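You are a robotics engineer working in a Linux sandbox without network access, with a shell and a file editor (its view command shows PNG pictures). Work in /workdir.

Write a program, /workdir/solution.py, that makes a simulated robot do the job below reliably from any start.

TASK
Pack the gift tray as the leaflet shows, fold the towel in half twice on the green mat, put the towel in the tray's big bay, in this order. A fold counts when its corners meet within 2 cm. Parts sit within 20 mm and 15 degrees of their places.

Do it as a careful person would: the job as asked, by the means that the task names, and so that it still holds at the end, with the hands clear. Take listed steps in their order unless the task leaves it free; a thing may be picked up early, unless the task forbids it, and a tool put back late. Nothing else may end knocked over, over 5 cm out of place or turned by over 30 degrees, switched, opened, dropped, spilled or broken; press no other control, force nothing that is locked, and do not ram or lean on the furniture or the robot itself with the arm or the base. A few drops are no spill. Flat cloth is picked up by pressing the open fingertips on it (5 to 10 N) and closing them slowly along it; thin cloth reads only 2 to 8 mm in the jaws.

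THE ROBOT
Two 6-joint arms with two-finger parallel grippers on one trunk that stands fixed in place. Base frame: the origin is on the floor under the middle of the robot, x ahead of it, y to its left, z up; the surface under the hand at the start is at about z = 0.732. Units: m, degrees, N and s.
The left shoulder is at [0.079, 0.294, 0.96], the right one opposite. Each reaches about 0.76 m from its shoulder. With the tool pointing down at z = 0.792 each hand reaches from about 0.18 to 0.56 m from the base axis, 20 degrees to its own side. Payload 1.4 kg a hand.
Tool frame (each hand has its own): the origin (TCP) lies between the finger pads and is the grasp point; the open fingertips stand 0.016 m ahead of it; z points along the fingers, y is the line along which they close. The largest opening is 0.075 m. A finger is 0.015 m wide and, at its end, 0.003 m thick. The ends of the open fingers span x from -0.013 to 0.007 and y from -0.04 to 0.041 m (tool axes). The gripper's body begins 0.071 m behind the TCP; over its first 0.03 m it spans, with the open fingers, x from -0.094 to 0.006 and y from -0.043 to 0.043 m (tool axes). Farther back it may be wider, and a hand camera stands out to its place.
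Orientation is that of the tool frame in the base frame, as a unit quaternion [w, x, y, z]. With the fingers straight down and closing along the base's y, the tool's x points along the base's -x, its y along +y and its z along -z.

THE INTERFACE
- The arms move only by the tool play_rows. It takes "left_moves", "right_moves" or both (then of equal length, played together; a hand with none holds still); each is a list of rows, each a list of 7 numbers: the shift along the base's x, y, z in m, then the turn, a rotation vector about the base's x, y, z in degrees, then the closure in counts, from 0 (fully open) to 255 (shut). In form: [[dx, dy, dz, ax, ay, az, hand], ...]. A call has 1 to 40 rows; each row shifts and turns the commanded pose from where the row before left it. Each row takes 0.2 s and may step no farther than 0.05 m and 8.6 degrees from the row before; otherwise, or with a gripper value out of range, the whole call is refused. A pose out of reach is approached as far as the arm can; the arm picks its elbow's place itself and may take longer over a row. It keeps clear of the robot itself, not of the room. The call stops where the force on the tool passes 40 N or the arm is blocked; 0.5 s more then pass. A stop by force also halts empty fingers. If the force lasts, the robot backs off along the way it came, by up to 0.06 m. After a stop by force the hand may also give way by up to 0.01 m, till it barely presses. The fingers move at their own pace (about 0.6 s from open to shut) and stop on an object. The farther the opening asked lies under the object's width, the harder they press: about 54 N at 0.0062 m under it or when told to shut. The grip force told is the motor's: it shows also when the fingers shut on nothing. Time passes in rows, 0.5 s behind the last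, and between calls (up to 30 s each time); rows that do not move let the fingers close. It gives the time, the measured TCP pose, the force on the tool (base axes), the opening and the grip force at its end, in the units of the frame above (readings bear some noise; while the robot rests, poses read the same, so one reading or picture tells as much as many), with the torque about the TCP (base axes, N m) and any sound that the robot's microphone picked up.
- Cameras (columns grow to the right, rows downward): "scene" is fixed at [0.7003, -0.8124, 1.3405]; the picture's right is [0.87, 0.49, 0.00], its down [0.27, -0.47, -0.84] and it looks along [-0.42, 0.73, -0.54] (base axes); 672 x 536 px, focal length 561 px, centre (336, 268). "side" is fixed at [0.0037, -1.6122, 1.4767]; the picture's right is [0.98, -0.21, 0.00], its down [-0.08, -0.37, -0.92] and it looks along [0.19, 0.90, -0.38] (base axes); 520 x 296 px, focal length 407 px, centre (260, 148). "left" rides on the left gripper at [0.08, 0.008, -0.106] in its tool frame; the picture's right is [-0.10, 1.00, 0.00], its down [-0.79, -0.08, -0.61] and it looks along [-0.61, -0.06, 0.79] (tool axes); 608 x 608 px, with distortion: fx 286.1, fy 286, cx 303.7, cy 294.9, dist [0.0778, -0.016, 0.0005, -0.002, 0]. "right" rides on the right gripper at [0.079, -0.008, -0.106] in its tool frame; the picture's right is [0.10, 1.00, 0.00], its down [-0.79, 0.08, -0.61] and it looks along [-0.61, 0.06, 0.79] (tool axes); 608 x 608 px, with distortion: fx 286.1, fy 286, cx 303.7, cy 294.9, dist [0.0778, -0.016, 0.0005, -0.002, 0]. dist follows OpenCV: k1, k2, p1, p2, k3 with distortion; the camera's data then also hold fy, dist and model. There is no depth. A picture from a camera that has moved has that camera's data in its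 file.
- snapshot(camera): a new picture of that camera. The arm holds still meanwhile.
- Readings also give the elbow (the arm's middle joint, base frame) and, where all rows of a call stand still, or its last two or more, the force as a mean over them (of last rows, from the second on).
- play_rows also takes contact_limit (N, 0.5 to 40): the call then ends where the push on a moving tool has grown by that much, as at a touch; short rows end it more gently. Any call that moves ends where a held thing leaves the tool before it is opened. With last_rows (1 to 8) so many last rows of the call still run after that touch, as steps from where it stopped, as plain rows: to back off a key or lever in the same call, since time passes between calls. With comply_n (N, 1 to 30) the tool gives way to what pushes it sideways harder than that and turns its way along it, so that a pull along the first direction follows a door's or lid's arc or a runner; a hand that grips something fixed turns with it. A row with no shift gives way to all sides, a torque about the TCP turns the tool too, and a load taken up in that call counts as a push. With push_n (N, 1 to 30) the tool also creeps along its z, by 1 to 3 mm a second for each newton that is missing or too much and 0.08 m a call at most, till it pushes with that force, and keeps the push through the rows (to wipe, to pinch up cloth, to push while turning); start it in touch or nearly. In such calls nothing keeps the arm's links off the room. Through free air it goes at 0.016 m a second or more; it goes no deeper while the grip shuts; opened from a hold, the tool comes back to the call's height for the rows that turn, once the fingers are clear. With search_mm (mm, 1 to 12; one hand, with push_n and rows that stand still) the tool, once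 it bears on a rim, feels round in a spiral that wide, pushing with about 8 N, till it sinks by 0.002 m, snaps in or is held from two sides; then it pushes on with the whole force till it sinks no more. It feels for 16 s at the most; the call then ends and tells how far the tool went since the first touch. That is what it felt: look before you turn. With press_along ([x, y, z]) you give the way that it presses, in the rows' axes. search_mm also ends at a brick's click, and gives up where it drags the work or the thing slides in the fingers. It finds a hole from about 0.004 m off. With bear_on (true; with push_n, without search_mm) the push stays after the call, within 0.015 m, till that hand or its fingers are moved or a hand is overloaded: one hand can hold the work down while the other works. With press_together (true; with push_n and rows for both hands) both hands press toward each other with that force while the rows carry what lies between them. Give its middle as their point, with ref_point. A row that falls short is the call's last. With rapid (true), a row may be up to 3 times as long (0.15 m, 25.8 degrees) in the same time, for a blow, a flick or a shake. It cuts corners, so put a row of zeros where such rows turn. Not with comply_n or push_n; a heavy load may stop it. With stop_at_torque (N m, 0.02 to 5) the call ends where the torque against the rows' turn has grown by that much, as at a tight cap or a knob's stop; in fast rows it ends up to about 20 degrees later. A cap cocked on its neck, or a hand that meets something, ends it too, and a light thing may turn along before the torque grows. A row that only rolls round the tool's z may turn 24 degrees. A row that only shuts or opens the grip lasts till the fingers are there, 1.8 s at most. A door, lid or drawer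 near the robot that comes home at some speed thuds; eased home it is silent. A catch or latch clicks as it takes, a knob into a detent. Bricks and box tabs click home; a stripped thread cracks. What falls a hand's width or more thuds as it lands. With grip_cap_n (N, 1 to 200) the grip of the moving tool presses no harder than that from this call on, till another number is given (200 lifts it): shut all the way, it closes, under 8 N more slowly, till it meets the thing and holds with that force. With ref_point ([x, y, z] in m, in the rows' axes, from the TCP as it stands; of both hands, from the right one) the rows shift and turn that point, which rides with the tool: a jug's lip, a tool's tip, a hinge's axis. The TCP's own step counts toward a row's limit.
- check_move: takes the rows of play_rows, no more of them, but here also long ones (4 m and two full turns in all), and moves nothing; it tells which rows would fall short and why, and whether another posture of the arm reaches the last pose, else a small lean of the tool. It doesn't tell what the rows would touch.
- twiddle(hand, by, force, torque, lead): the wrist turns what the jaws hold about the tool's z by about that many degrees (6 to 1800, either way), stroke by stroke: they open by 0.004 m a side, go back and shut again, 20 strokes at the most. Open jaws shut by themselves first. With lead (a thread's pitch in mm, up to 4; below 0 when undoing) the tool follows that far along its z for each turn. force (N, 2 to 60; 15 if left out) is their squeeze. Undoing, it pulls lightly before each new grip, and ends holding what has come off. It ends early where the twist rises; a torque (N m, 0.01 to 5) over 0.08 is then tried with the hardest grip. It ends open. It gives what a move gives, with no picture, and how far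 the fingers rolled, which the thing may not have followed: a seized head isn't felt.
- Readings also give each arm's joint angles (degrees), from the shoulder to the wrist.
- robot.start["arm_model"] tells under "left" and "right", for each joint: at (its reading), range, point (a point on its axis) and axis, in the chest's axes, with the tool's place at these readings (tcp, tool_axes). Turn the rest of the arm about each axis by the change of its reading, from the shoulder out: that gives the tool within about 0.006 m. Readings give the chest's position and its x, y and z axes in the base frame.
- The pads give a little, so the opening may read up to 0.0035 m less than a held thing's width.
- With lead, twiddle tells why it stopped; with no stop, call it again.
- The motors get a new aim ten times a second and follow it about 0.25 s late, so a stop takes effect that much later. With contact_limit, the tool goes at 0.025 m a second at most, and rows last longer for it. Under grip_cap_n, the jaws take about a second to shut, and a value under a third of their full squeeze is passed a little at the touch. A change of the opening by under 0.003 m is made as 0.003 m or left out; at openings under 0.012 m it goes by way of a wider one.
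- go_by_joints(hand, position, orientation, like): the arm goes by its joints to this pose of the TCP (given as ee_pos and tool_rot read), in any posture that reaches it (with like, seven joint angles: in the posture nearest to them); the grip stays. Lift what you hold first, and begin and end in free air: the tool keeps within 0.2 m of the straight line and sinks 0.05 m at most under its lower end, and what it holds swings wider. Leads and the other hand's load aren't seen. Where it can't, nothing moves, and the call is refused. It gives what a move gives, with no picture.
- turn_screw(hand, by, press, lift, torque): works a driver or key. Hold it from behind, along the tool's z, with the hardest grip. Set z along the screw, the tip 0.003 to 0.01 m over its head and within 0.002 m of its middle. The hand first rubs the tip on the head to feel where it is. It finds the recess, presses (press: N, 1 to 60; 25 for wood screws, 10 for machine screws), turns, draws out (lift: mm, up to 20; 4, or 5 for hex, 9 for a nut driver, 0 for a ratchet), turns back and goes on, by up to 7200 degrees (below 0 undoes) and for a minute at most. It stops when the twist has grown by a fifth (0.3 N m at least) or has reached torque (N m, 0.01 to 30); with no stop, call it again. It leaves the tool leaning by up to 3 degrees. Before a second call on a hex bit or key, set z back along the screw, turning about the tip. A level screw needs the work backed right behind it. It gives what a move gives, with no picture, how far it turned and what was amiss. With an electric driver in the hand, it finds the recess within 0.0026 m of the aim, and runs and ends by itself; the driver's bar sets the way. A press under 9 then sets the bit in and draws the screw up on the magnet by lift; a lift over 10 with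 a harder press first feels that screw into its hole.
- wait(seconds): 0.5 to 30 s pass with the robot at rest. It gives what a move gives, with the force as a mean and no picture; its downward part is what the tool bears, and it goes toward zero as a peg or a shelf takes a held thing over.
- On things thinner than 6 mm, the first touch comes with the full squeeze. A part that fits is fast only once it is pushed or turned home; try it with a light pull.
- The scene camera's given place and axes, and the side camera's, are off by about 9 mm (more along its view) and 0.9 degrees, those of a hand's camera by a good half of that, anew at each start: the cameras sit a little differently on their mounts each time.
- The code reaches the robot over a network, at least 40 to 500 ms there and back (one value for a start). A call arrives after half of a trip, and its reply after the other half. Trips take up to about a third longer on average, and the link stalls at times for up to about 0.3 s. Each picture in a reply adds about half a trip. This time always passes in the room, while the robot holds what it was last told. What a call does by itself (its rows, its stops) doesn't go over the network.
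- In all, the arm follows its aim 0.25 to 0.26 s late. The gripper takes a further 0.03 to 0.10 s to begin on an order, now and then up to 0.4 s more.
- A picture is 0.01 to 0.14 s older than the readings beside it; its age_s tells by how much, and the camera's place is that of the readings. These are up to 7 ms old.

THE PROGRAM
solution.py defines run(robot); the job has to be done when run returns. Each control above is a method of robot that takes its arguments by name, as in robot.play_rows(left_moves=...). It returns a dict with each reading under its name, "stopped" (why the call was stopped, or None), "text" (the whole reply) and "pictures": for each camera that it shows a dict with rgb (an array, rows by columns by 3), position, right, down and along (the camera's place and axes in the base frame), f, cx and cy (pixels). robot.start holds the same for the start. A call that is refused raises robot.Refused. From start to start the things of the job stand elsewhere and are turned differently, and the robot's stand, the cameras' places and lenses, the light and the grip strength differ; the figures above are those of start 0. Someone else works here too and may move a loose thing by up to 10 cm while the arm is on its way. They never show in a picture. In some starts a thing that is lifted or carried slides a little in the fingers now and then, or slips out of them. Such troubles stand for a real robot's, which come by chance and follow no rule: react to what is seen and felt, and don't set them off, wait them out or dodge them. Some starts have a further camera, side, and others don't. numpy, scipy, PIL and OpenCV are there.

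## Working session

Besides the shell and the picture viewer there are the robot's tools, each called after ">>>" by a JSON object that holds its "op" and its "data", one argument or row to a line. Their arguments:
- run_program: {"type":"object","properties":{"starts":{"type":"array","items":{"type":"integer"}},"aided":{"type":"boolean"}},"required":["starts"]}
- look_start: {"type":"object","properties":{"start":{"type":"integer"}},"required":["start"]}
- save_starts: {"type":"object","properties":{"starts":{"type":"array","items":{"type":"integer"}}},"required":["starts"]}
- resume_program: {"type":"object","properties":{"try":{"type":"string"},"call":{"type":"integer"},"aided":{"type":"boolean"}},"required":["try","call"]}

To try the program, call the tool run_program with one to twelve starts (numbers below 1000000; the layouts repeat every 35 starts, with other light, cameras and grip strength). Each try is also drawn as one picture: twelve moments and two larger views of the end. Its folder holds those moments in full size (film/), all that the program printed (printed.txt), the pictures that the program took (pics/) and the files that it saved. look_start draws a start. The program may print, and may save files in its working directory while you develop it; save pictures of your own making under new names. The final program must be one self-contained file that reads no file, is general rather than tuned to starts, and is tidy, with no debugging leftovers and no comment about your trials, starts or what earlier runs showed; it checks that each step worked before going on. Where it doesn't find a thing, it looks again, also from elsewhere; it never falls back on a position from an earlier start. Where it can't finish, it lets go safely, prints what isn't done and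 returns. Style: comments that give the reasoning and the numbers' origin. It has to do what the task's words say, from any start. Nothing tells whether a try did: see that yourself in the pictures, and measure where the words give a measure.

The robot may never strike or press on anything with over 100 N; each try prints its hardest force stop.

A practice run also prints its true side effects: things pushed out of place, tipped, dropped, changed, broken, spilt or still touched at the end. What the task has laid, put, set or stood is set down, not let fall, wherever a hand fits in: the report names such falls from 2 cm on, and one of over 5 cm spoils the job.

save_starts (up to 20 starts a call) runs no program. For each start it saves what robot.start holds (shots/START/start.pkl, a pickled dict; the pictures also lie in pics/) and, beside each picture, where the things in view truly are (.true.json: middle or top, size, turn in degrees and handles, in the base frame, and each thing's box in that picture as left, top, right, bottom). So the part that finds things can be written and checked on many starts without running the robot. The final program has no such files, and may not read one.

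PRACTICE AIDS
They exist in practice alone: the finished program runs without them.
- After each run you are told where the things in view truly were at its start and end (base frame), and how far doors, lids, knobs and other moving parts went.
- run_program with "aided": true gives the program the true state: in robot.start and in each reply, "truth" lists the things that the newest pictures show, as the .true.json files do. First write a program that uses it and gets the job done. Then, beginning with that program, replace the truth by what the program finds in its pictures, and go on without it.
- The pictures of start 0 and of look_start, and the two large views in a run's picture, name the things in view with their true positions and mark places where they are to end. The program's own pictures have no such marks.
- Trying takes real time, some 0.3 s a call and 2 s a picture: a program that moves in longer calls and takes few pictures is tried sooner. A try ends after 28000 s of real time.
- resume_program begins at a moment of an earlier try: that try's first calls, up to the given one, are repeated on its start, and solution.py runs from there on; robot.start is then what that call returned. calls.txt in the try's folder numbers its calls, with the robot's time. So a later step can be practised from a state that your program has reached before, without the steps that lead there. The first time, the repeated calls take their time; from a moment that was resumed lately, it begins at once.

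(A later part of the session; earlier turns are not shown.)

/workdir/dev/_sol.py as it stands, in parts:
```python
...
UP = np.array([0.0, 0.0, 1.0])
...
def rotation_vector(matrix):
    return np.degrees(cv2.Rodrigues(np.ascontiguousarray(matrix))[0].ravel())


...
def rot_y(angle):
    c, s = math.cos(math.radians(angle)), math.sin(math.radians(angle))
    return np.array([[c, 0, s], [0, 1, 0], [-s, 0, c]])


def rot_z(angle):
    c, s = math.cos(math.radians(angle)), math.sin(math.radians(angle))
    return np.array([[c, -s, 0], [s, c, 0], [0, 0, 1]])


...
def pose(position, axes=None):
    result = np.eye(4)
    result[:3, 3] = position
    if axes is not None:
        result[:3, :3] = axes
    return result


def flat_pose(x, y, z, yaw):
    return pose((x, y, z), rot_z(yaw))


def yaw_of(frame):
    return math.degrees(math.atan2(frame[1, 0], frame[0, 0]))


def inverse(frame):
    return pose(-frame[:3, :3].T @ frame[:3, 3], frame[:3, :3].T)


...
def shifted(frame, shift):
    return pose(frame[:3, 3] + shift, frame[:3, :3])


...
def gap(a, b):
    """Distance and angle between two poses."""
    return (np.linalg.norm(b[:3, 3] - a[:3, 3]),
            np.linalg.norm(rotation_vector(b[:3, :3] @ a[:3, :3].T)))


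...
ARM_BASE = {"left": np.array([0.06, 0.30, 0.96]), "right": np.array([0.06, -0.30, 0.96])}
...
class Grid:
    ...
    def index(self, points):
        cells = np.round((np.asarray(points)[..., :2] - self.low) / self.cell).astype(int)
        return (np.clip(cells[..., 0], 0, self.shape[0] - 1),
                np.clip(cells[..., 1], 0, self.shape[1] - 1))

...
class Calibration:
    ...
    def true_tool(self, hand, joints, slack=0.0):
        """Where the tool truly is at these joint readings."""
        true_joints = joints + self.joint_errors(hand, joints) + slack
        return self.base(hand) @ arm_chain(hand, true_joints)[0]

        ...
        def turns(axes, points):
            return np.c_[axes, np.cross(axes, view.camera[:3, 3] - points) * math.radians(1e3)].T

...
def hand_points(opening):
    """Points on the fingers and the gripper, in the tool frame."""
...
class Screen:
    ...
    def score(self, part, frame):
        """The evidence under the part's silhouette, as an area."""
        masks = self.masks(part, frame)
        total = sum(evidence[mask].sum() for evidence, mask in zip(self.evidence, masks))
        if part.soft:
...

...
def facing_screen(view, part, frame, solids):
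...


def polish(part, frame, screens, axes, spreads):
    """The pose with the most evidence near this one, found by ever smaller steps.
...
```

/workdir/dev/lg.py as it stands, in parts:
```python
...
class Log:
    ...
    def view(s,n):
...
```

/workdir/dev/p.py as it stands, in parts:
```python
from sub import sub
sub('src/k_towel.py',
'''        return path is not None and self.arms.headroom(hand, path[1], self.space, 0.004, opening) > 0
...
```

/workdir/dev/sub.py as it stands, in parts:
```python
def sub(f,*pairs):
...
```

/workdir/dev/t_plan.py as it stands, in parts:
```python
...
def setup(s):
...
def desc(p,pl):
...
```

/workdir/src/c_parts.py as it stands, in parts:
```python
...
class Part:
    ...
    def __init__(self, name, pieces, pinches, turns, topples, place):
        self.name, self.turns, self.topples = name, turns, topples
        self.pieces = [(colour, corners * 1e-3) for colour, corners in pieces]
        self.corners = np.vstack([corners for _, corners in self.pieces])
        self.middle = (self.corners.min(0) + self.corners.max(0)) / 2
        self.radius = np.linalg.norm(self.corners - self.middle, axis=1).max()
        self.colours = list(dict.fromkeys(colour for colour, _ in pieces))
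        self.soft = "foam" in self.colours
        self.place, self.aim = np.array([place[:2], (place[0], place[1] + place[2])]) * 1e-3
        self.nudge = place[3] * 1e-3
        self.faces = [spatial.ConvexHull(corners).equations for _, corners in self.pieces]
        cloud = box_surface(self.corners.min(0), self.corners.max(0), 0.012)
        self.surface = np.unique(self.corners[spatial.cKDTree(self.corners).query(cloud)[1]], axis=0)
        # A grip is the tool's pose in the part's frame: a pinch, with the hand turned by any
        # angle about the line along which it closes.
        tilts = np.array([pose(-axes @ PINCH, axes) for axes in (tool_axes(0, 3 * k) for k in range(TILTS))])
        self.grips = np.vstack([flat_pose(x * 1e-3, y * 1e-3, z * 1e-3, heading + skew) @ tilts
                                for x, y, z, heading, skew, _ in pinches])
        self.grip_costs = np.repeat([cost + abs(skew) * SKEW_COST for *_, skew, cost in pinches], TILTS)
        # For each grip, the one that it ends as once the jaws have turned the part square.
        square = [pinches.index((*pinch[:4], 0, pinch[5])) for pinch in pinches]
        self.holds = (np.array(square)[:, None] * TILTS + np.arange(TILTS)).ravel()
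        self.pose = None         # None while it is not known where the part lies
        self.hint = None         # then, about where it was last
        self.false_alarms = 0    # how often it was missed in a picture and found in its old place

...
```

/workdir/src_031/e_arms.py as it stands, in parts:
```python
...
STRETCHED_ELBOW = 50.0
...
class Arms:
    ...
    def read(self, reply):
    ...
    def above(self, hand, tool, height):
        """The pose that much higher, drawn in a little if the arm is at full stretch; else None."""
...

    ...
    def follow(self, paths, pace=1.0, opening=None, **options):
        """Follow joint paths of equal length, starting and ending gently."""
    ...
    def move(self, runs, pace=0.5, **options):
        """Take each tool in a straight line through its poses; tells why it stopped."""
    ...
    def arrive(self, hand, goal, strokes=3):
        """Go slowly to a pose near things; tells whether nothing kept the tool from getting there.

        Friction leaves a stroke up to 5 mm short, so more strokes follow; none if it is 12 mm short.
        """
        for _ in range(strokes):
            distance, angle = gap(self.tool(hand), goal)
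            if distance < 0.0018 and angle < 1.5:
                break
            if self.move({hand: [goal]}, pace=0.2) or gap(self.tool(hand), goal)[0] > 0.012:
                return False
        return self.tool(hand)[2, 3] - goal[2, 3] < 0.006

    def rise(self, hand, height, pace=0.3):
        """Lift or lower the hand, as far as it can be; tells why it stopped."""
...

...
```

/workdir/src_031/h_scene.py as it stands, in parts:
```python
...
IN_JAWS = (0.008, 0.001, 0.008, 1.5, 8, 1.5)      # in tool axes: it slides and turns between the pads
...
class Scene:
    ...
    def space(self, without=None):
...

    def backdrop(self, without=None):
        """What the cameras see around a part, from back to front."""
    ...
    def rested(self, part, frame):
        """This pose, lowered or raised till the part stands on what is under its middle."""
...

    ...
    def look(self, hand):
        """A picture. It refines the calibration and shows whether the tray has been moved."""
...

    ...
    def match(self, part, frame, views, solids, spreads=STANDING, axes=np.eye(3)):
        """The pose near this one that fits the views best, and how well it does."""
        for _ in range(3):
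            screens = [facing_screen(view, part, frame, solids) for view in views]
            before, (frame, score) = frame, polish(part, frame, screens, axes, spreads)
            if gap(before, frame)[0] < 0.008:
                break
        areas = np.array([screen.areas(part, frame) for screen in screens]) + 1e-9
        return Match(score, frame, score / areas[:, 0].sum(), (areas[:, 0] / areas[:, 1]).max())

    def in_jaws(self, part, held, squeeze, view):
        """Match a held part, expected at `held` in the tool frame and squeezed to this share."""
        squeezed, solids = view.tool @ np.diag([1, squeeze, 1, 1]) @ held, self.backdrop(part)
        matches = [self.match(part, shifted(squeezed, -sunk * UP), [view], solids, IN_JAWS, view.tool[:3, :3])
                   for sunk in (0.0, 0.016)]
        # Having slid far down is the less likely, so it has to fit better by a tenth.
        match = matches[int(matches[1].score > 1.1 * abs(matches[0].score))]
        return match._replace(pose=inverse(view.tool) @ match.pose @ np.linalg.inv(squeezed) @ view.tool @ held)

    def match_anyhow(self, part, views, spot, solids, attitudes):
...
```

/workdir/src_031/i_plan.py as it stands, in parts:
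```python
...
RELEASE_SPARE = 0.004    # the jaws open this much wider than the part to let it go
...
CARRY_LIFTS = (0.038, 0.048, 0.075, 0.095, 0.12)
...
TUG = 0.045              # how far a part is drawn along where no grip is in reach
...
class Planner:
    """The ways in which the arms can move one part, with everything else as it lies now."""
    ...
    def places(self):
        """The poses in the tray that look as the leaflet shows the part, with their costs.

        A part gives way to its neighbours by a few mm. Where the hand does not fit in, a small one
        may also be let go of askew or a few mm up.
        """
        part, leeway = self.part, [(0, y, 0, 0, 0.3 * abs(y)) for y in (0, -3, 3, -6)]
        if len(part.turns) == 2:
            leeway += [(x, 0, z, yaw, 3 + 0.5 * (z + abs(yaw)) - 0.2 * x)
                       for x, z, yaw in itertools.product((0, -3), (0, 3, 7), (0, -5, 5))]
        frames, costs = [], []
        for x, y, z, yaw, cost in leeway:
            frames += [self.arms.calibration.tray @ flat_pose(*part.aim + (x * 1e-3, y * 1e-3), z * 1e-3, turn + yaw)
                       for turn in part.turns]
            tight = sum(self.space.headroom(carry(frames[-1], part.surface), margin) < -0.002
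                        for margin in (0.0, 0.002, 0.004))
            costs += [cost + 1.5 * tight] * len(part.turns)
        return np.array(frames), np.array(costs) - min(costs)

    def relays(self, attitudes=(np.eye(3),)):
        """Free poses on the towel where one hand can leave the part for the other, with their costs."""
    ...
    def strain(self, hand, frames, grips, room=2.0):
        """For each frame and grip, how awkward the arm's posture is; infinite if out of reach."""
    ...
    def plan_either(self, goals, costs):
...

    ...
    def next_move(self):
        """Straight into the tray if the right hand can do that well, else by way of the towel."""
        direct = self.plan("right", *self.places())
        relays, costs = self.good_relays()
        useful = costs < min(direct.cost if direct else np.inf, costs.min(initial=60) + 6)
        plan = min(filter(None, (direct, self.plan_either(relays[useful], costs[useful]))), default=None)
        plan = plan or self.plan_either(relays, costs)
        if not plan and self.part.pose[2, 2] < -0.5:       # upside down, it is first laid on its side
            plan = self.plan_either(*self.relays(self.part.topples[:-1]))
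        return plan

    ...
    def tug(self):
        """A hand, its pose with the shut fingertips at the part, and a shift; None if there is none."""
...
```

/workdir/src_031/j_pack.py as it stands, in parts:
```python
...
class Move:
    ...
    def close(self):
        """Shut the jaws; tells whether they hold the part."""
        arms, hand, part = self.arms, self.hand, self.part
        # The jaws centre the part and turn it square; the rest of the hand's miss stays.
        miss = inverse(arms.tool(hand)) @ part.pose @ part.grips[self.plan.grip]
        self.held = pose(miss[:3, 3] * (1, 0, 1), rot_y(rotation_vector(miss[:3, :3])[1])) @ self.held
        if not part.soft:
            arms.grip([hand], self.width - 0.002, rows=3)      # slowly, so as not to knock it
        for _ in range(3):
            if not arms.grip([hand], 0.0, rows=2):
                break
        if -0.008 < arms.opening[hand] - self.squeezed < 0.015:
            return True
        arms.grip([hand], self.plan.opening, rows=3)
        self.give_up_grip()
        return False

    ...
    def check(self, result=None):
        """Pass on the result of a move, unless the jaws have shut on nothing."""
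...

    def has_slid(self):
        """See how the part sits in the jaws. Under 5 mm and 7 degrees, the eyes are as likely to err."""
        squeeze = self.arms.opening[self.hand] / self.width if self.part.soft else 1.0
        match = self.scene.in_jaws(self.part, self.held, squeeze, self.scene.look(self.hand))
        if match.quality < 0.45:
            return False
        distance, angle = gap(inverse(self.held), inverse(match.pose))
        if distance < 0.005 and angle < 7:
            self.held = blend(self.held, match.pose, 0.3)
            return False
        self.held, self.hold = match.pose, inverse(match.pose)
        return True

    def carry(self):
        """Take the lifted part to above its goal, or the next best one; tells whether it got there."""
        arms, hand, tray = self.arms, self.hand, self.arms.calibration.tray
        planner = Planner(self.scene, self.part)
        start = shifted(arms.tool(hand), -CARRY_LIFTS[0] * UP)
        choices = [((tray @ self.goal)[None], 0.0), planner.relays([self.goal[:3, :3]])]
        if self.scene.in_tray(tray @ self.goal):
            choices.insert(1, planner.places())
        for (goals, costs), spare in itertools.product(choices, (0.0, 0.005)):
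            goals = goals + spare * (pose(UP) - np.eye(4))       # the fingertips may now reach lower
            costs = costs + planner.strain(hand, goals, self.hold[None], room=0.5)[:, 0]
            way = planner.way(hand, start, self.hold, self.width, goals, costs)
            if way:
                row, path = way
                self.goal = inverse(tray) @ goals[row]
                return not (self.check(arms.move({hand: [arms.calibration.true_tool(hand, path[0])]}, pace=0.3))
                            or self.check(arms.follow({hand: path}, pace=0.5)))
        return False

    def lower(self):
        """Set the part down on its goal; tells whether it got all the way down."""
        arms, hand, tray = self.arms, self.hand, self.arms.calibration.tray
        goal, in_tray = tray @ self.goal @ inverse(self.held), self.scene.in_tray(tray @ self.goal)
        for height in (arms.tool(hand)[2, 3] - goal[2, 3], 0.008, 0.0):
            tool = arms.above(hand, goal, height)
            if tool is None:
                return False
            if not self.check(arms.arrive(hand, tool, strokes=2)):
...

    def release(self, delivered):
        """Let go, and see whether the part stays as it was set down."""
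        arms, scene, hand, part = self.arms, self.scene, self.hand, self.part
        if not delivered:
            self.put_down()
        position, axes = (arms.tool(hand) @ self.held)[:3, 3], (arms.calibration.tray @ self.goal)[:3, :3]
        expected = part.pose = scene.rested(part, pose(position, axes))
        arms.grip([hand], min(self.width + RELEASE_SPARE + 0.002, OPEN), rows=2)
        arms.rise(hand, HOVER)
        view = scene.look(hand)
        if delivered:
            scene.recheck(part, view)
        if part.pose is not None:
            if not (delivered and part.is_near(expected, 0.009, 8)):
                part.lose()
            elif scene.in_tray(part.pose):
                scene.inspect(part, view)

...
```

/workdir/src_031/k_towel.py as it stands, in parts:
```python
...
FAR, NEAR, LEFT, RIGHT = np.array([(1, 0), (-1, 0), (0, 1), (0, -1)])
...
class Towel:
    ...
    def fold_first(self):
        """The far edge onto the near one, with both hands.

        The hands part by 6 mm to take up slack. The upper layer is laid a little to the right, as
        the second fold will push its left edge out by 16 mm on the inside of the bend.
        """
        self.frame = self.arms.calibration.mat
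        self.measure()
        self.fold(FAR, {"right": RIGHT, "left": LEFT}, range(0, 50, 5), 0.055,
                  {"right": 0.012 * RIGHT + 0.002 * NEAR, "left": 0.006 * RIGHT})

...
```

```bash
cd /workdir/dev; python3 - <<'E'
from sub import sub
sub('src/h_scene.py','''        for _ in range(3):
            screens = [facing_screen(view, part, frame, solids) for view in views]
            before, (frame, score) = frame, polish(part, frame, screens, axes, spreads)
            if gap''','''        for _ in range(3):
            screens = [facing_screen(view, part, frame, solids) for view in views]
            before, (frame, score) = frame, polish(part, frame, screens, axes, spreads)
            if part.round:      # a turn about its own axis cannot be seen
                frame = frame @ flat_pose(0, 0, 0, -yaw_of(inverse(before) @ frame))
            if gap''',
'''        """Match a held part, expected at `held` in the tool frame and squeezed to this share."""
        squeezed, solids = view.tool @ np.diag([1, squeeze, 1, 1]) @ held, self.backdrop(part)
        matches = [self.match(part, shifted(squeezed, -sunk * UP), [view], solids, IN_JAWS, view.tool[:3, :3])
                   for sunk in (0.0, 0.016)]
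        # Having slid far down is the less likely, so it has to fit better by a tenth.
        match = matches[int(matches[1].score > 1.1 * abs(matches[0].score))]
        return match._replace(pose=inverse(view.tool) @ match.pose @ np.linalg.inv(squeezed) @ view.tool @ held)
''','''        """The pose in the tool frame of a part that was held like this, squeezed to this share."""
        squeezed, solids = view.tool @ np.diag([1, squeeze, 1, 1]) @ held, self.backdrop(part)
        match, sunk = (self.match(part, shifted(squeezed, -depth * UP), [view], solids, IN_JAWS, view.tool[:3, :3])
                       for depth in (0.0, 0.016))
        # Having slid far down is the less likely, so it has to fit better by a fifth.
        screen, depth = facing_screen(view, part, squeezed, solids), carry(squeezed - sunk.pose, part.middle)[2]
        if depth > 0.012 and screen.score(part, sunk.pose) > 1.2 * abs(screen.score(part, match.pose)):
            match = sunk
        elif match.quality < 0.45:      # too little of it shows to tell
            return held
        return inverse(view.tool) @ match.pose @ np.linalg.inv(squeezed) @ view.tool @ held
''')
sub('src/c_parts.py','''        self.soft = "foam" in self.colours
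''','''        self.soft, self.round = "foam" in self.colours, len(turns) > 2
''')
sub('src/e_arms.py','''        Friction leaves a stroke up to 5 mm short, so more strokes follow; none if it is 12 mm short.
        """
        for _ in range(strokes):
            distance, angle = gap(self.tool(hand), goal)
            if distance < 0.0018 and angle < 1.5:
                break
            if self.move({hand: [goal]}, pace=0.2) or gap(self.tool(hand), goal)[0] > 0.012:
                return False
        return self.tool(hand)[2, 3] - goal[2, 3] < 0.006
''','''        Friction leaves a stroke up to 5 mm off, with the arm stretched up to 15 mm, so more strokes
        follow. A stroke that ends much farther off has met something.
        """
        stretched = int(self.joints[hand][2] < STRETCHED_ELBOW)
        limit = 0.020 if stretched else 0.012
        for _ in range(strokes + stretched):
            distance, angle = gap(self.tool(hand), goal)
            if distance < 0.15 * limit and angle < 1.5:
                break
            if self.move({hand: [goal]}, pace=0.2) or gap(self.tool(hand), goal)[0] > limit:
                return False
        return self.tool(hand)[2, 3] - goal[2, 3] < limit / 2
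''')
s=open('/workdir/src/j_pack.py').read()
a=s.index('    def has_slid(self):'); b=s.index('    def release(self')
s=s[:a]+'''    def has_slid(self):
        """See how the part sits in the jaws. Under 5 mm and 7 degrees, the eyes are as likely to err."""
        squeeze = self.arms.opening[self.hand] / self.width if self.part.soft else 1.0
        seen = self.scene.in_jaws(self.part, self.held, squeeze, self.scene.look(self.hand))
        distance, angle = gap(inverse(self.held), inverse(seen))
        if distance < 0.005 and angle < 7:
            self.held = shifted(self.held, 0.3 * carry(seen - self.held, self.part.middle))
            return False
        self.held, self.hold = seen, inverse(seen)
        return True

    def find_way(self, to_towel):
        """A path for the lifted part to above its goal, or else to the next best one; None if none."""
        hand, tray, planner = self.hand, self.arms.calibration.tray, Planner(self.scene, self.part)
        start = shifted(self.arms.tool(hand), -CARRY_LIFTS[0] * UP)
        choices = [((tray @ self.goal)[None], 0.0), planner.relays([self.goal[:3, :3]])]
        if self.scene.in_tray(tray @ self.goal):
            choices = choices[1:] if to_towel else [choices[0], planner.places(), choices[1]]
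        for (goals, costs), spare in itertools.product(choices, (0.0, 0.005)):
            goals = goals + spare * (pose(UP) - np.eye(4))       # the fingertips may now reach lower
            costs = costs + planner.strain(hand, goals, self.hold[None], room=0.5)[:, 0]
            way = planner.way(hand, start, self.hold, self.width, goals, costs)
            if way:
                self.goal = inverse(tray) @ goals[way[0]]
                return way[1]
        return None

    def carry(self, to_towel):
        """Take the lifted part over, on a new way whenever it has slid; tells whether it got there."""
        arms, hand = self.arms, self.hand
        for _ in range(4):
            path = self.find_way(to_towel)
            if path is None:
                return False
            stopped = (self.check(arms.move({hand: [arms.calibration.true_tool(hand, path[0])]}, pace=0.3))
                       or self.check(arms.follow({hand: path}, pace=0.5)))
            if not (self.has_slid() or stopped):
                break
        return not stopped

    def lower(self):
        """Set the part down on its goal; tells whether it got all the way down."""
        arms, hand, tray = self.arms, self.hand, self.arms.calibration.tray
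        goal, in_tray = tray @ self.goal @ inverse(self.held), self.scene.in_tray(tray @ self.goal)
        for height in (arms.tool(hand)[2, 3] - goal[2, 3], 0.008, 0.0):
            tool = arms.above(hand, goal, height)
            if tool is None:
                return False
            if not self.check(arms.arrive(hand, tool, strokes=2)):
                return height < 0.01 and not in_tray      # on the towel there is nothing else to meet
        if in_tray and self.part.nudge:
            self.check(arms.arrive(hand, shifted(goal, self.part.nudge * tray[:3, 1]), strokes=2))
        return True

    def deliver(self):
        """Lift, carry and lower the part. What will not go into the tray is taken to the towel."""
        for misses in range(4):
            self.check(self.arms.rise(self.hand, CARRY_LIFTS[0], pace=0.25))
            self.has_slid()
            if not self.carry(to_towel=misses > 1):
                return False
            if self.lower():
                return True
        return False

    def put_down(self):
        """With no way to go, lower the part onto whatever is under it."""
        load = np.vstack([carry(self.held, self.part.surface), hand_points(round(self.width + RELEASE_SPARE, 3))])
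        headroom = self.scene.space(without=self.part).headroom(carry(self.arms.tool(self.hand), load), 0.0)
        self.arms.rise(self.hand, -headroom, pace=0.2)

'''+s[b:]
open('/workdir/src/j_pack.py','w').write(s)
sub('src/j_pack.py','''        self.held = pose(miss[:3, 3] * (1, 0, 1), rot_y(rotation_vector(miss[:3, :3])[1])) @ self.held
''','''        self.held = shifted(self.held, miss[:3, 3] * (1, 0, 1))
''')
sub('src/i_plan.py','''        if not plan and self.part.pose[2, 2] < -0.5:       # upside down, it is first laid on its side
            plan = self.plan_either(*self.relays(self.part.topples[:-1]))
''','''        if not plan and self.part.pose[2, 2] < 0.5:
            # Fallen over where it cannot be righted in one move, it is first laid on its side on the towel.
            plan = self.plan_either(*self.relays([turn for turn in self.part.topples if turn[2, 2] > -0.5]))
''','if len(part.turns) == 2:','if not (part.soft or part.round):')
sub('src/k_towel.py','"left": 0.006 * RIGHT}','"left": 0.006 * RIGHT + 0.002 * FAR}')
E
cat > t_top.py <<'E'
# toppled and displaced parts, planned offline
from t_plan import *
rng=np.random.default_rng(int(sys.argv[2])); mode=sys.argv[1]; bad=0; N=0
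def free(sc,p,F,m=.004): return sc.space(without=p).headroom(carry(F,p.surface),m)>-.003
for it in range(int(sys.argv[3])):
    s=int(rng.integers(35)); sc=setup(s); k=int(rng.integers(5)) if mode=='move' else int(rng.choice([0,1,2,2,3,3,4,4,4])); p=sc.parts[k]; cal=sc.arms.calibration
    for q in sc.parts[:k]: q.pose=cal.tray@flat_pose(*q.place,0,q.turns[0])
    for _ in range(200):
        if mode=='move':
            a=rng.uniform(0,6.3); F=shifted(p.pose,rng.uniform(.03,.08)*np.array([np.cos(a),np.sin(a),0])); where='table'
            if np.linalg.norm(F[:2,3]-ARM_BASE['left'][:2])>.71 or F[0,3]<.26: continue
        else:
            where=rng.choice(['table','towel','tray']); ti=int(rng.integers(len(p.topples))); R=rot_z(rng.uniform(0,360))@p.topples[ti]
            c={'table':p.pose[:3,3]+rng.normal(0,.02,3),'towel':carry(cal.mat,rng.uniform(-1,1,3)*(.1,.17,0)),'tray':carry(cal.tray,np.r_[p.place+rng.normal(0,.01,2),0])}[where]
            F=sc.rested(p,pose(c-R@p.middle,R)); where+=' t%d'%ti
        if free(sc,p,F,.001 if 'tray' in where else .004): break
    else: continue
    p.pose=F; txt='%d %s %s %s'%(s,p.name,where,(F[:2,3]*1e3).round()); ok=False; t=time.time()
    for j in range(6):
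        pl=Planner(sc,p).next_move()
        if pl is None:
            w=Planner(sc,p).tug()
            if w is None: txt+=' NONE'; break
            txt+=' TUG'; p.pose=shifted(p.pose,w[2]); continue
        txt+=' | '+desc(p,pl)+' up%.0f'%pl.goal[2,2]; p.pose=pl.goal
        if sc.in_tray(pl.goal): ok=True; break
    N+=1; bad+=not ok
    if not ok or 'TUG' in txt or mode!='move': print('ok ' if ok else 'BAD',txt[:230],'%.0fs'%(time.time()-t),flush=True)
print(N,bad)
E
(timeout 560 python3 t_top.py move 1 130 > /tmp/a.txt & timeout 560 python3 t_top.py top 2 90 > /tmp/b.txt; wait); cat /tmp/a.txt; sort -k3,3 -k4,5 /tmp/b.txt | cut -c1-200
```

```text
ok  23 soap table [759. 312.] TUG | l c15.6 t51 h-90 pin(0,7,20) w60 o75 up1 | r c2.4 t18 h-90 pin(0,0,20) w60 o75 up1 4s
ok  28 left slide table [362. 479.] TUG | l c6.3 t18 h180 pin(-26,0,14) w61 o75 up1 | r c1.9 t18 h0 pin(-36,0,14) w59 o75 up1 2s
130 0
90 30
ok  10 bottle table t0 [581. 332.] | l c5.6 t21 h0 pin(0,0,30) w30 o50 up0 | r c16.9 t-26 h0 pin(0,0,45) w30 o50 up1 | r c1.3 t24 h30 pin(0,0,45) w29 o49 up1 4s
ok  11 bottle table t0 [484. 282.] | l c17.1 t48 h180 pin(0,0,45) w30 o50 up1 | r c0.7 t21 h-165 pin(0,0,45) w29 o49 up1 2s
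ok  13 bottle table t0 [591. 456.] | l c9.3 t23 h15 pin(0,0,45) w30 o44 up0 | r c13.6 t-39 h0 pin(0,0,45) w30 o50 up1 2s
ok  14 bottle table t0 [536. 313.] | l c2.1 t21 h0 pin(0,0,45) w30 o50 up0 | r c23.0 t-28 h15 pin(0,0,45) w30 o39 up1 | r c1.4 t26 h0 pin(0,0,45) w30 o50 up1 3s
ok  26 bottle table t0 [700. 255.] | l c7.8 t47 h0 pin(0,0,30) w30 o50 up0 | r c27.6 t-26 h15 pin(0,0,45) w30 o39 up1 | r c1.1 t24 h45 pin(0,0,45) w29 o49 up1 3s
ok  29 bottle table t0 [643. 286.] | l c9.9 t11 h15 pin(0,0,45) w30 o50 up0 | r c14.5 t-39 h0 pin(0,0,45) w30 o50 up1 3s
ok  34 bottle table t0 [440. 385.] | l c0.9 t18 h0 pin(0,0,45) w30 o50 up0 | r c14.6 t-39 h0 pin(0,0,45) w30 o44 up1 3s
ok  4 bottle table t0 [580. 168.] | l c1.8 t26 h0 pin(0,0,45) w30 o50 up0 | r c16.9 t-26 h0 pin(0,0,45) w30 o50 up1 | r c1.3 t24 h30 pin(0,0,45) w29 o49 up1 3s
ok  5 bottle table t0 [587. 376.] | l c18.8 t44 h180 pin(0,0,45) w30 o50 up1 | r c1.0 t21 h165 pin(0,0,45) w29 o49 up1 2s
ok  0 bottle towel t0 [ 247. -213.] | r c12.5 t-39 h0 pin(0,0,45) w30 o50 up1 2s
ok  1 bottle towel t0 [ 355. -237.] | r c12.9 t-39 h0 pin(0,0,45) w30 o50 up1 2s
ok  1 bottle towel t0 [ 489. -183.] | r c17.8 t48 h180 pin(0,0,45) w30 o50 up1 | r c1.3 t24 h-90 pin(0,0,45) w29 o49 up1 2s
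ok  13 bottle towel t0 [ 474. -121.] | r c17.4 t50 h180 pin(0,0,45) w30 o50 up1 4s
ok  14 bottle towel t0 [386. -76.] | r c17.2 t-26 h0 pin(0,0,45) w30 o50 up1 | r c1.5 t26 h30 pin(0,0,45) w30 o50 up1 2s
ok  18 bottle towel t0 [ 433. -267.] | r c12.9 t-39 h0 pin(0,0,45) w30 o50 up1 2s
ok  19 bottle towel t0 [458. -22.] | r c18.7 t50 h180 pin(0,0,45) w30 o50 up1 | r c1.9 t29 h-75 pin(0,0,45) w30 o50 up1 2s
ok  2 bottle towel t0 [ 328. -138.] | r c20.7 t35 h180 pin(0,0,45) w30 o50 up1 | r c0.9 t21 h-75 pin(0,0,45) w29 o49 up1 3s
ok  26 bottle towel t0 [487.  88.] | l c17.7 t48 h180 pin(0,0,45) w30 o50 up1 | r c1.1 t24 h165 pin(0,0,45) w29 o49 up1 4s
ok  30 bottle towel t0 [451. -86.] | l c17.8 t48 h180 pin(0,0,45) w30 o50 up1 | r c1.1 t24 h165 pin(0,0,45) w29 o49 up1 2s
ok  4 bottle towel t0 [ 286. -178.] | r c16.3 t-26 h0 pin(0,0,45) w30 o50 up1 | r c1.3 t24 h30 pin(0,0,45) w29 o49 up1 2s
ok  5 bottle towel t0 [474. 258.] | l c16.7 t-26 h0 pin(0,0,45) w30 o50 up1 | r c1.2 t24 h45 pin(0,0,45) w29 o49 up1 2s
ok  5 bottle towel t0 [529. 218.] | l c17.4 t-30 h0 pin(0,0,45) w30 o50 up1 | r c1.1 t21 h60 pin(0,0,45) w29 o49 up1 2s
ok  8 bottle towel t0 [250.  47.] | r c13.9 t-39 h0 pin(0,0,45) w30 o50 up1 2s
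ok  9 bottle towel t0 [408.  40.] | r c32.1 t-26 h15 pin(0,0,45) w30 o39 up1 | r c0.9 t21 h60 pin(0,0,45) w29 o49 up1 2s
BAD 11 bottle tray t0 [ 442. -533.] NONE 2s
ok  8 brush table t0 [432. 330.] | l c0.7 t18 h-90 pin(0,0,11) w59 o75 up0 | r c19.2 t-42 h-90 pin(0,6,11) w59 o75 up1 | r c1.0 t18 h-90 pin(0,0,11) w59 o75 up1 3s
BAD 12 brush table t1 [633. 553.] | l c12.2 t37 h12 pin(0,0,11) w40 o60 SKEW up0 | l c0.7 t18 h0 pin(0,0,11) w33 o53 up0 | l c0.7 t18 h0 pin(0,0,11) w33 o53 up0 | l c0.7 t18 h0 pin(0,0,11) w33 o53 up0
ok  0 brush table t2 [401. 292.] | l c12.7 t-36 h0 pin(0,0,11) w33 o53 up0 | r c17.8 t-42 h0 pin(0,0,11) w33 o53 up1 | r c1.3 t18 h0 pin(0,0,11) w33 o53 up1 5s
ok  1 brush towel t0 [288.  -1.] | r c19.8 t-42 h-90 pin(0,6,11) w59 o75 up1 | r c1.3 t21 h-90 pin(0,0,11) w59 o75 up1 2s
ok  11 brush towel t0 [ 249. -110.] | l c0.8 t18 h-90 pin(0,0,11) w59 o75 up0 | r c18.9 t-42 h-90 pin(0,6,11) w59 o75 up1 | r c0.8 t18 h-90 pin(0,0,11) w59 o75 up1 5s
BAD 7 brush towel t1 [433. 118.] | l c1.2 t21 h0 pin(0,0,11) w33 o53 up0 | l c0.9 t21 h0 pin(0,0,11) w33 o53 up0 | l c0.9 t21 h0 pin(0,0,11) w33 o53 up0 | l c0.9 t21 h0 pin(0,0,11) w33 o53 up0 | l c0.
ok  28 brush towel t1 [361. -96.] | l c18.3 t53 h180 pin(0,0,11) w33 o53 up1 | r c2.0 t21 h-90 pin(0,0,11) w59 o75 up1 2s
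BAD 19 brush towel t2 [497. 165.] | l c20.3 t-38 h-102 pin(0,0,11) w61 o75 SKEW up0 | l c0.9 t21 h-90 pin(0,0,11) w59 o75 up0 | l c1.0 t21 h-90 pin(0,0,11) w59 o75 up0 | l c1.0 t21 h-90 pin(0,0,11) w5
BAD 24 brush towel t2 [481. 177.] | l c15.0 t-38 h-90 pin(0,6,11) w59 o75 up0 | l c0.6 t18 h-90 pin(0,0,11) w59 o75 up0 | l c0.7 t18 h-90 pin(0,0,11) w59 o75 up0 | l c0.7 t18 h-90 pin(0,0,11) w59 o75 
ok  13 brush towel t2 [463.  38.] | l c14.7 t48 h90 pin(0,0,11) w58 o75 up0 | l c19.8 t-42 h-90 pin(0,6,11) w59 o75 up1 | r c1.8 t24 h-90 pin(0,0,11) w59 o75 up1 6s
ok  18 brush towel t2 [487.  26.] | l c13.9 t50 h180 pin(0,0,11) w33 o53 up0 | r c18.2 t57 h180 pin(0,0,11) w33 o53 up1 | r c2.6 t24 h90 pin(0,0,11) w59 o75 up1 5s
ok  2 brush towel t2 [387. -60.] | r c12.4 t-33 h0 pin(0,0,11) w33 o53 up0 | r c1.0 t18 h0 pin(0,0,11) w33 o53 up0 | l c24.7 t-40 h-12 pin(0,0,11) w38 o58 SKEW up1 | r c1.0 t21 h90 pin(0,0,11) w59 o75
ok  32 brush towel t2 [ 390. -111.] | l c14.4 t48 h90 pin(0,0,11) w58 o75 up0 | l c19.3 t-42 h-90 pin(0,6,11) w59 o75 up1 | r c1.6 t21 h0 pin(0,0,11) w33 o53 up1 7s
ok  8 brush towel t2 [251.  84.] | r c15.0 t-38 h-90 pin(0,6,11) w59 o75 up0 | l c19.6 t-42 h-90 pin(0,6,11) w59 o75 up1 | r c1.4 t18 h0 pin(0,0,11) w33 o53 up1 7s
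BAD 13 brush tray t1 [ 538. -559.] | r c8.5 t33 h0 pin(-10,0,11) w33 o47 up0 | r c0.8 t21 h0 pin(0,0,11) w33 o53 up0 | r c0.8 t21 h0 pin(0,0,11) w33 o53 up0 | r c0.8 t21 h0 pin(0,0,11) w33 o53 up0 | r
BAD 18 brush tray t1 [ 548. -583.] | r c3.8 t26 h0 pin(-10,0,11) w33 o53 up0 | r c0.7 t21 h0 pin(0,0,11) w33 o53 up0 | r c0.7 t21 h0 pin(0,0,11) w33 o53 up0 | r c0.7 t21 h0 pin(0,0,11) w33 o53 up0 | r
BAD 17 left slide table t1 [288. 385.] NONE 0s
BAD 25 left slide table t1 [426. 326.] NONE 1s
BAD 3 left slide table t2 [235. 524.] NONE 1s
BAD 3 left slide table t2 [294. 521.] NONE 3s
BAD 1 left slide towel t2 [ 450. -190.] NONE 1s
BAD 17 left slide towel t0 [405. 119.] NONE 1s
BAD 17 left slide towel t1 [444.  39.] NONE 1s
BAD 22 left slide tray t1 [ 362. -521.] NONE 1s
BAD 23 right slide table t0 [458. 375.] NONE 1s
BAD 3 right slide table t0 [257. 415.] NONE 1s
BAD 30 right slide table t0 [357. 300.] NONE 1s
BAD 31 right slide table t0 [415. 238.] NONE 1s
BAD 32 right slide table t0 [380. 274.] NONE 1s
BAD 32 right slide table t1 [407. 269.] NONE 1s
BAD 12 right slide towel t0 [435.  58.] NONE 1s
BAD 19 right slide towel t0 [563. -16.] NONE 1s
BAD 24 right slide towel t1 [387.  82.] NONE 1s
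BAD 4 right slide towel t1 [394. -92.] NONE 1s
BAD 5 right slide towel t0 [477. 131.] NONE 1s
BAD 5 right slide towel t1 [454.  97.] NONE 1s
BAD 9 right slide towel t0 [ 313. -103.] NONE 1s
BAD 9 right slide towel t2 [414. 108.] NONE 2s
BAD 5 right slide tray t2 [ 405. -484.] NONE 2s
ok  13 soap table t0 [688. 276.] | l c30.1 t43 h102 pin(0,0,20) w64 o75 SKEW up1 | r c1.5 t18 h-90 pin(0,0,20) w60 o75 up1 1s
ok  20 soap table t0 [725. 215.] | l c15.9 t56 h-90 pin(0,14,14) w60 o75 up0 | r c19.7 t-36 h-90 pin(0,0,20) w60 o75 up1 | r c1.8 t21 h-90 pin(0,0,20) w60 o75 up1 3s
ok  29 soap table t0 [700. 329.] | l c8.2 t35 h90 pin(0,0,14) w60 o69 up0 | l c17.5 t50 h90 pin(0,0,14) w60 o75 up1 | r c1.4 t18 h90 pin(0,0,20) w60 o75 up1 4s
ok  15 soap table t1 [556. 428.] | l c19.4 t53 h180 pin(0,0,14) w42 o62 up1 | r c2.5 t18 h-90 pin(0,0,20) w60 o75 up1 1s
ok  4 soap table t1 [667. 289.] | l c18.5 t53 h180 pin(0,0,14) w42 o62 up1 | r c2.1 t21 h-90 pin(0,0,20) w60 o75 up1 1s
ok  6 soap table t1 [592. 185.] | l c29.3 t49 h168 pin(0,0,20) w51 o71 SKEW up1 | r c2.6 t12 h-90 pin(0,0,20) w60 o75 up1 2s
ok  8 soap table t1 [432. 198.] | l c0.7 t18 h0 pin(0,0,14) w42 o62 up0 | r c18.1 t-39 h0 pin(0,0,14) w42 o62 up1 | r c1.9 t18 h90 pin(0,0,20) w60 o75 up1 5s
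ok  0 soap table t2 [534. 314.] | l c14.4 t42 h180 pin(0,0,14) w42 o62 up0 | r c0.7 t14 h180 pin(0,0,14) w42 o62 up0 | r c17.4 t53 h180 pin(0,0,14) w42 o62 up1 | r c1.4 t18 h90 pin(0,0,20) w60 o75 up1
ok  25 soap table t2 [662. 203.] TUG | l c13.7 t48 h90 pin(0,0,14) w60 o75 up0 | l c17.9 t-39 h-90 pin(0,0,14) w60 o75 up1 | r c2.1 t21 h-90 pin(0,0,20) w60 o75 up1 9s
ok  30 soap table t2 [676. 284.] | l c14.7 t45 h180 pin(0,0,14) w42 o62 up0 | l c17.5 t-39 h0 pin(0,0,14) w42 o62 up1 | r c1.3 t18 h90 pin(0,0,20) w60 o75 up1 3s
ok  7 soap table t2 [651. 212.] | l c29.9 t48 h66 pin(0,0,14) w68 o75 SKEW up0 | l c17.9 t-39 h-90 pin(0,0,14) w60 o75 up1 | r c2.0 t18 h-90 pin(0,0,20) w60 o75 up1 3s
ok  19 soap towel t0 [534.  27.] | r c20.5 t50 h90 pin(0,0,14) w60 o75 up1 | r c3.6 t24 h-90 pin(0,0,14) w60 o75 up1 1s
ok  3 soap towel t0 [408. 147.] | l c18.6 t50 h90 pin(0,0,14) w60 o75 up1 | r c1.7 t21 h-90 pin(0,0,14) w60 o75 up1 2s
ok  34 soap towel t0 [313. 116.] | r c18.3 t50 h90 pin(0,0,14) w60 o75 up1 | r c2.0 t18 h90 pin(0,0,20) w60 o75 up1 2s
ok  6 soap towel t0 [ 321. -132.] | r c1.1 t14 h90 pin(0,0,14) w60 o75 up0 | r c18.5 t50 h90 pin(0,0,14) w60 o75 up1 | r c2.2 t18 h90 pin(0,0,20) w60 o75 up1 9s
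ok  8 soap towel t0 [355.  68.] | r c29.7 t-39 h-90 pin(0,0,14) w60 o66 up1 | r c1.5 t18 h-90 pin(0,0,20) w60 o75 up1 3s
ok  22 soap towel t1 [421.  18.] | l c18.2 t53 h180 pin(0,0,14) w42 o62 up1 | r c2.0 t18 h-90 pin(0,0,20) w60 o75 up1 2s
ok  25 soap towel t1 [435.  87.] | l c19.7 t57 h180 pin(0,0,14) w42 o62 up1 | r c2.8 t21 h90 pin(0,0,20) w60 o75 up1 2s
ok  34 soap towel t1 [411. 140.] | r c17.4 t53 h180 pin(0,0,14) w42 o62 up1 | r c1.2 t18 h-90 pin(0,0,20) w60 o75 up1 2s
ok  5 soap towel t1 [486. -17.] | l c18.1 t53 h180 pin(0,0,14) w42 o62 up1 | r c2.2 t18 h-90 pin(0,0,20) w60 o75 up1 2s
ok  8 soap towel t1 [ 285. -107.] | r c18.5 t53 h180 pin(0,0,14) w42 o62 up1 | r c1.4 t18 h90 pin(0,0,20) w60 o75 up1 2s
ok  9 soap towel t1 [286. 115.] | l c17.5 t-39 h0 pin(0,0,20) w42 o62 up1 | r c1.3 t18 h90 pin(0,0,20) w60 o75 up1 2s
ok  16 soap towel t2 [381. -76.] | r c14.0 t-36 h0 pin(0,0,14) w42 o62 up0 | l c23.6 t-39 h0 pin(-11,0,14) w42 o62 up1 | r c1.3 t18 h90 pin(0,0,20) w60 o75 up1 10s
ok  9 soap towel t2 [378. -31.] | l c13.6 t48 h90 pin(0,0,14) w60 o75 up0 | l c17.6 t-39 h-90 pin(0,0,14) w60 o75 up1 | r c1.8 t18 h-90 pin(0,0,20) w60 o75 up1 11s
ok  17 soap tray t1 [ 482. -480.] | r c2.2 t21 h0 pin(0,0,14) w42 o56 up0 | l c23.6 t-39 h0 pin(-11,0,14) w42 o62 up1 | r c1.3 t18 h90 pin(0,0,20) w60 o75 up1 4s
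ok  32 soap tray t1 [ 516. -478.] | r c5.4 t8 h180 pin(0,0,14) w42 o51 up0 | r c17.1 t53 h180 pin(0,0,14) w42 o62 up1 | r c1.3 t18 h90 pin(0,0,20) w60 o75 up1 7s
```

```bash
cd /workdir; ls; wc -l src/*.py; cat dev/build.py; ls runs | tail -20
```

```text
data
dev
mont.py
pics
runs
shots
solution.py
src
src_020
src_024
src_031
start0
tools_list.py
   216 src/a_geom.py
   409 src/b_calib.py
   147 src/c_parts.py
    76 src/d_space.py
   232 src/e_arms.py
   115 src/f_survey.py
   220 src/g_sight.py
   255 src/h_scene.py
   219 src/i_plan.py
   220 src/j_pack.py
   342 src/k_towel.py
    44 src/l_job.py
  2495 total
import glob,sys
def source(upto='z'):
    return ''.join(open(f).read() for f in sorted(glob.glob('/workdir/src/[a-z]_*.py')) if f.split('/')[-1][0]<=upto)
def load(upto='z'):
    import types; m=types.ModuleType('sol'); sys.modules['sol']=m; open('/workdir/dev/_sol.py','w').write(source(upto)); exec(compile(source(upto),'/workdir/dev/_sol.py','exec'),m.__dict__); return m
if __name__=='__main__':
    s=source()
    for f in sys.argv[1:]: s+='\n'+open('/workdir/dev/'+f).read()
    open('/workdir/solution.py','w').write(s)
030_start1
030_start11
030_start12
030_start18
030_start19
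030_start2
030_start26
030_start3
030_start5
030_start6
030_start7
031_start10
031_start14
031_start15
031_start16
031_start17
031_start19
031_start20
031_start21
031_start23
```

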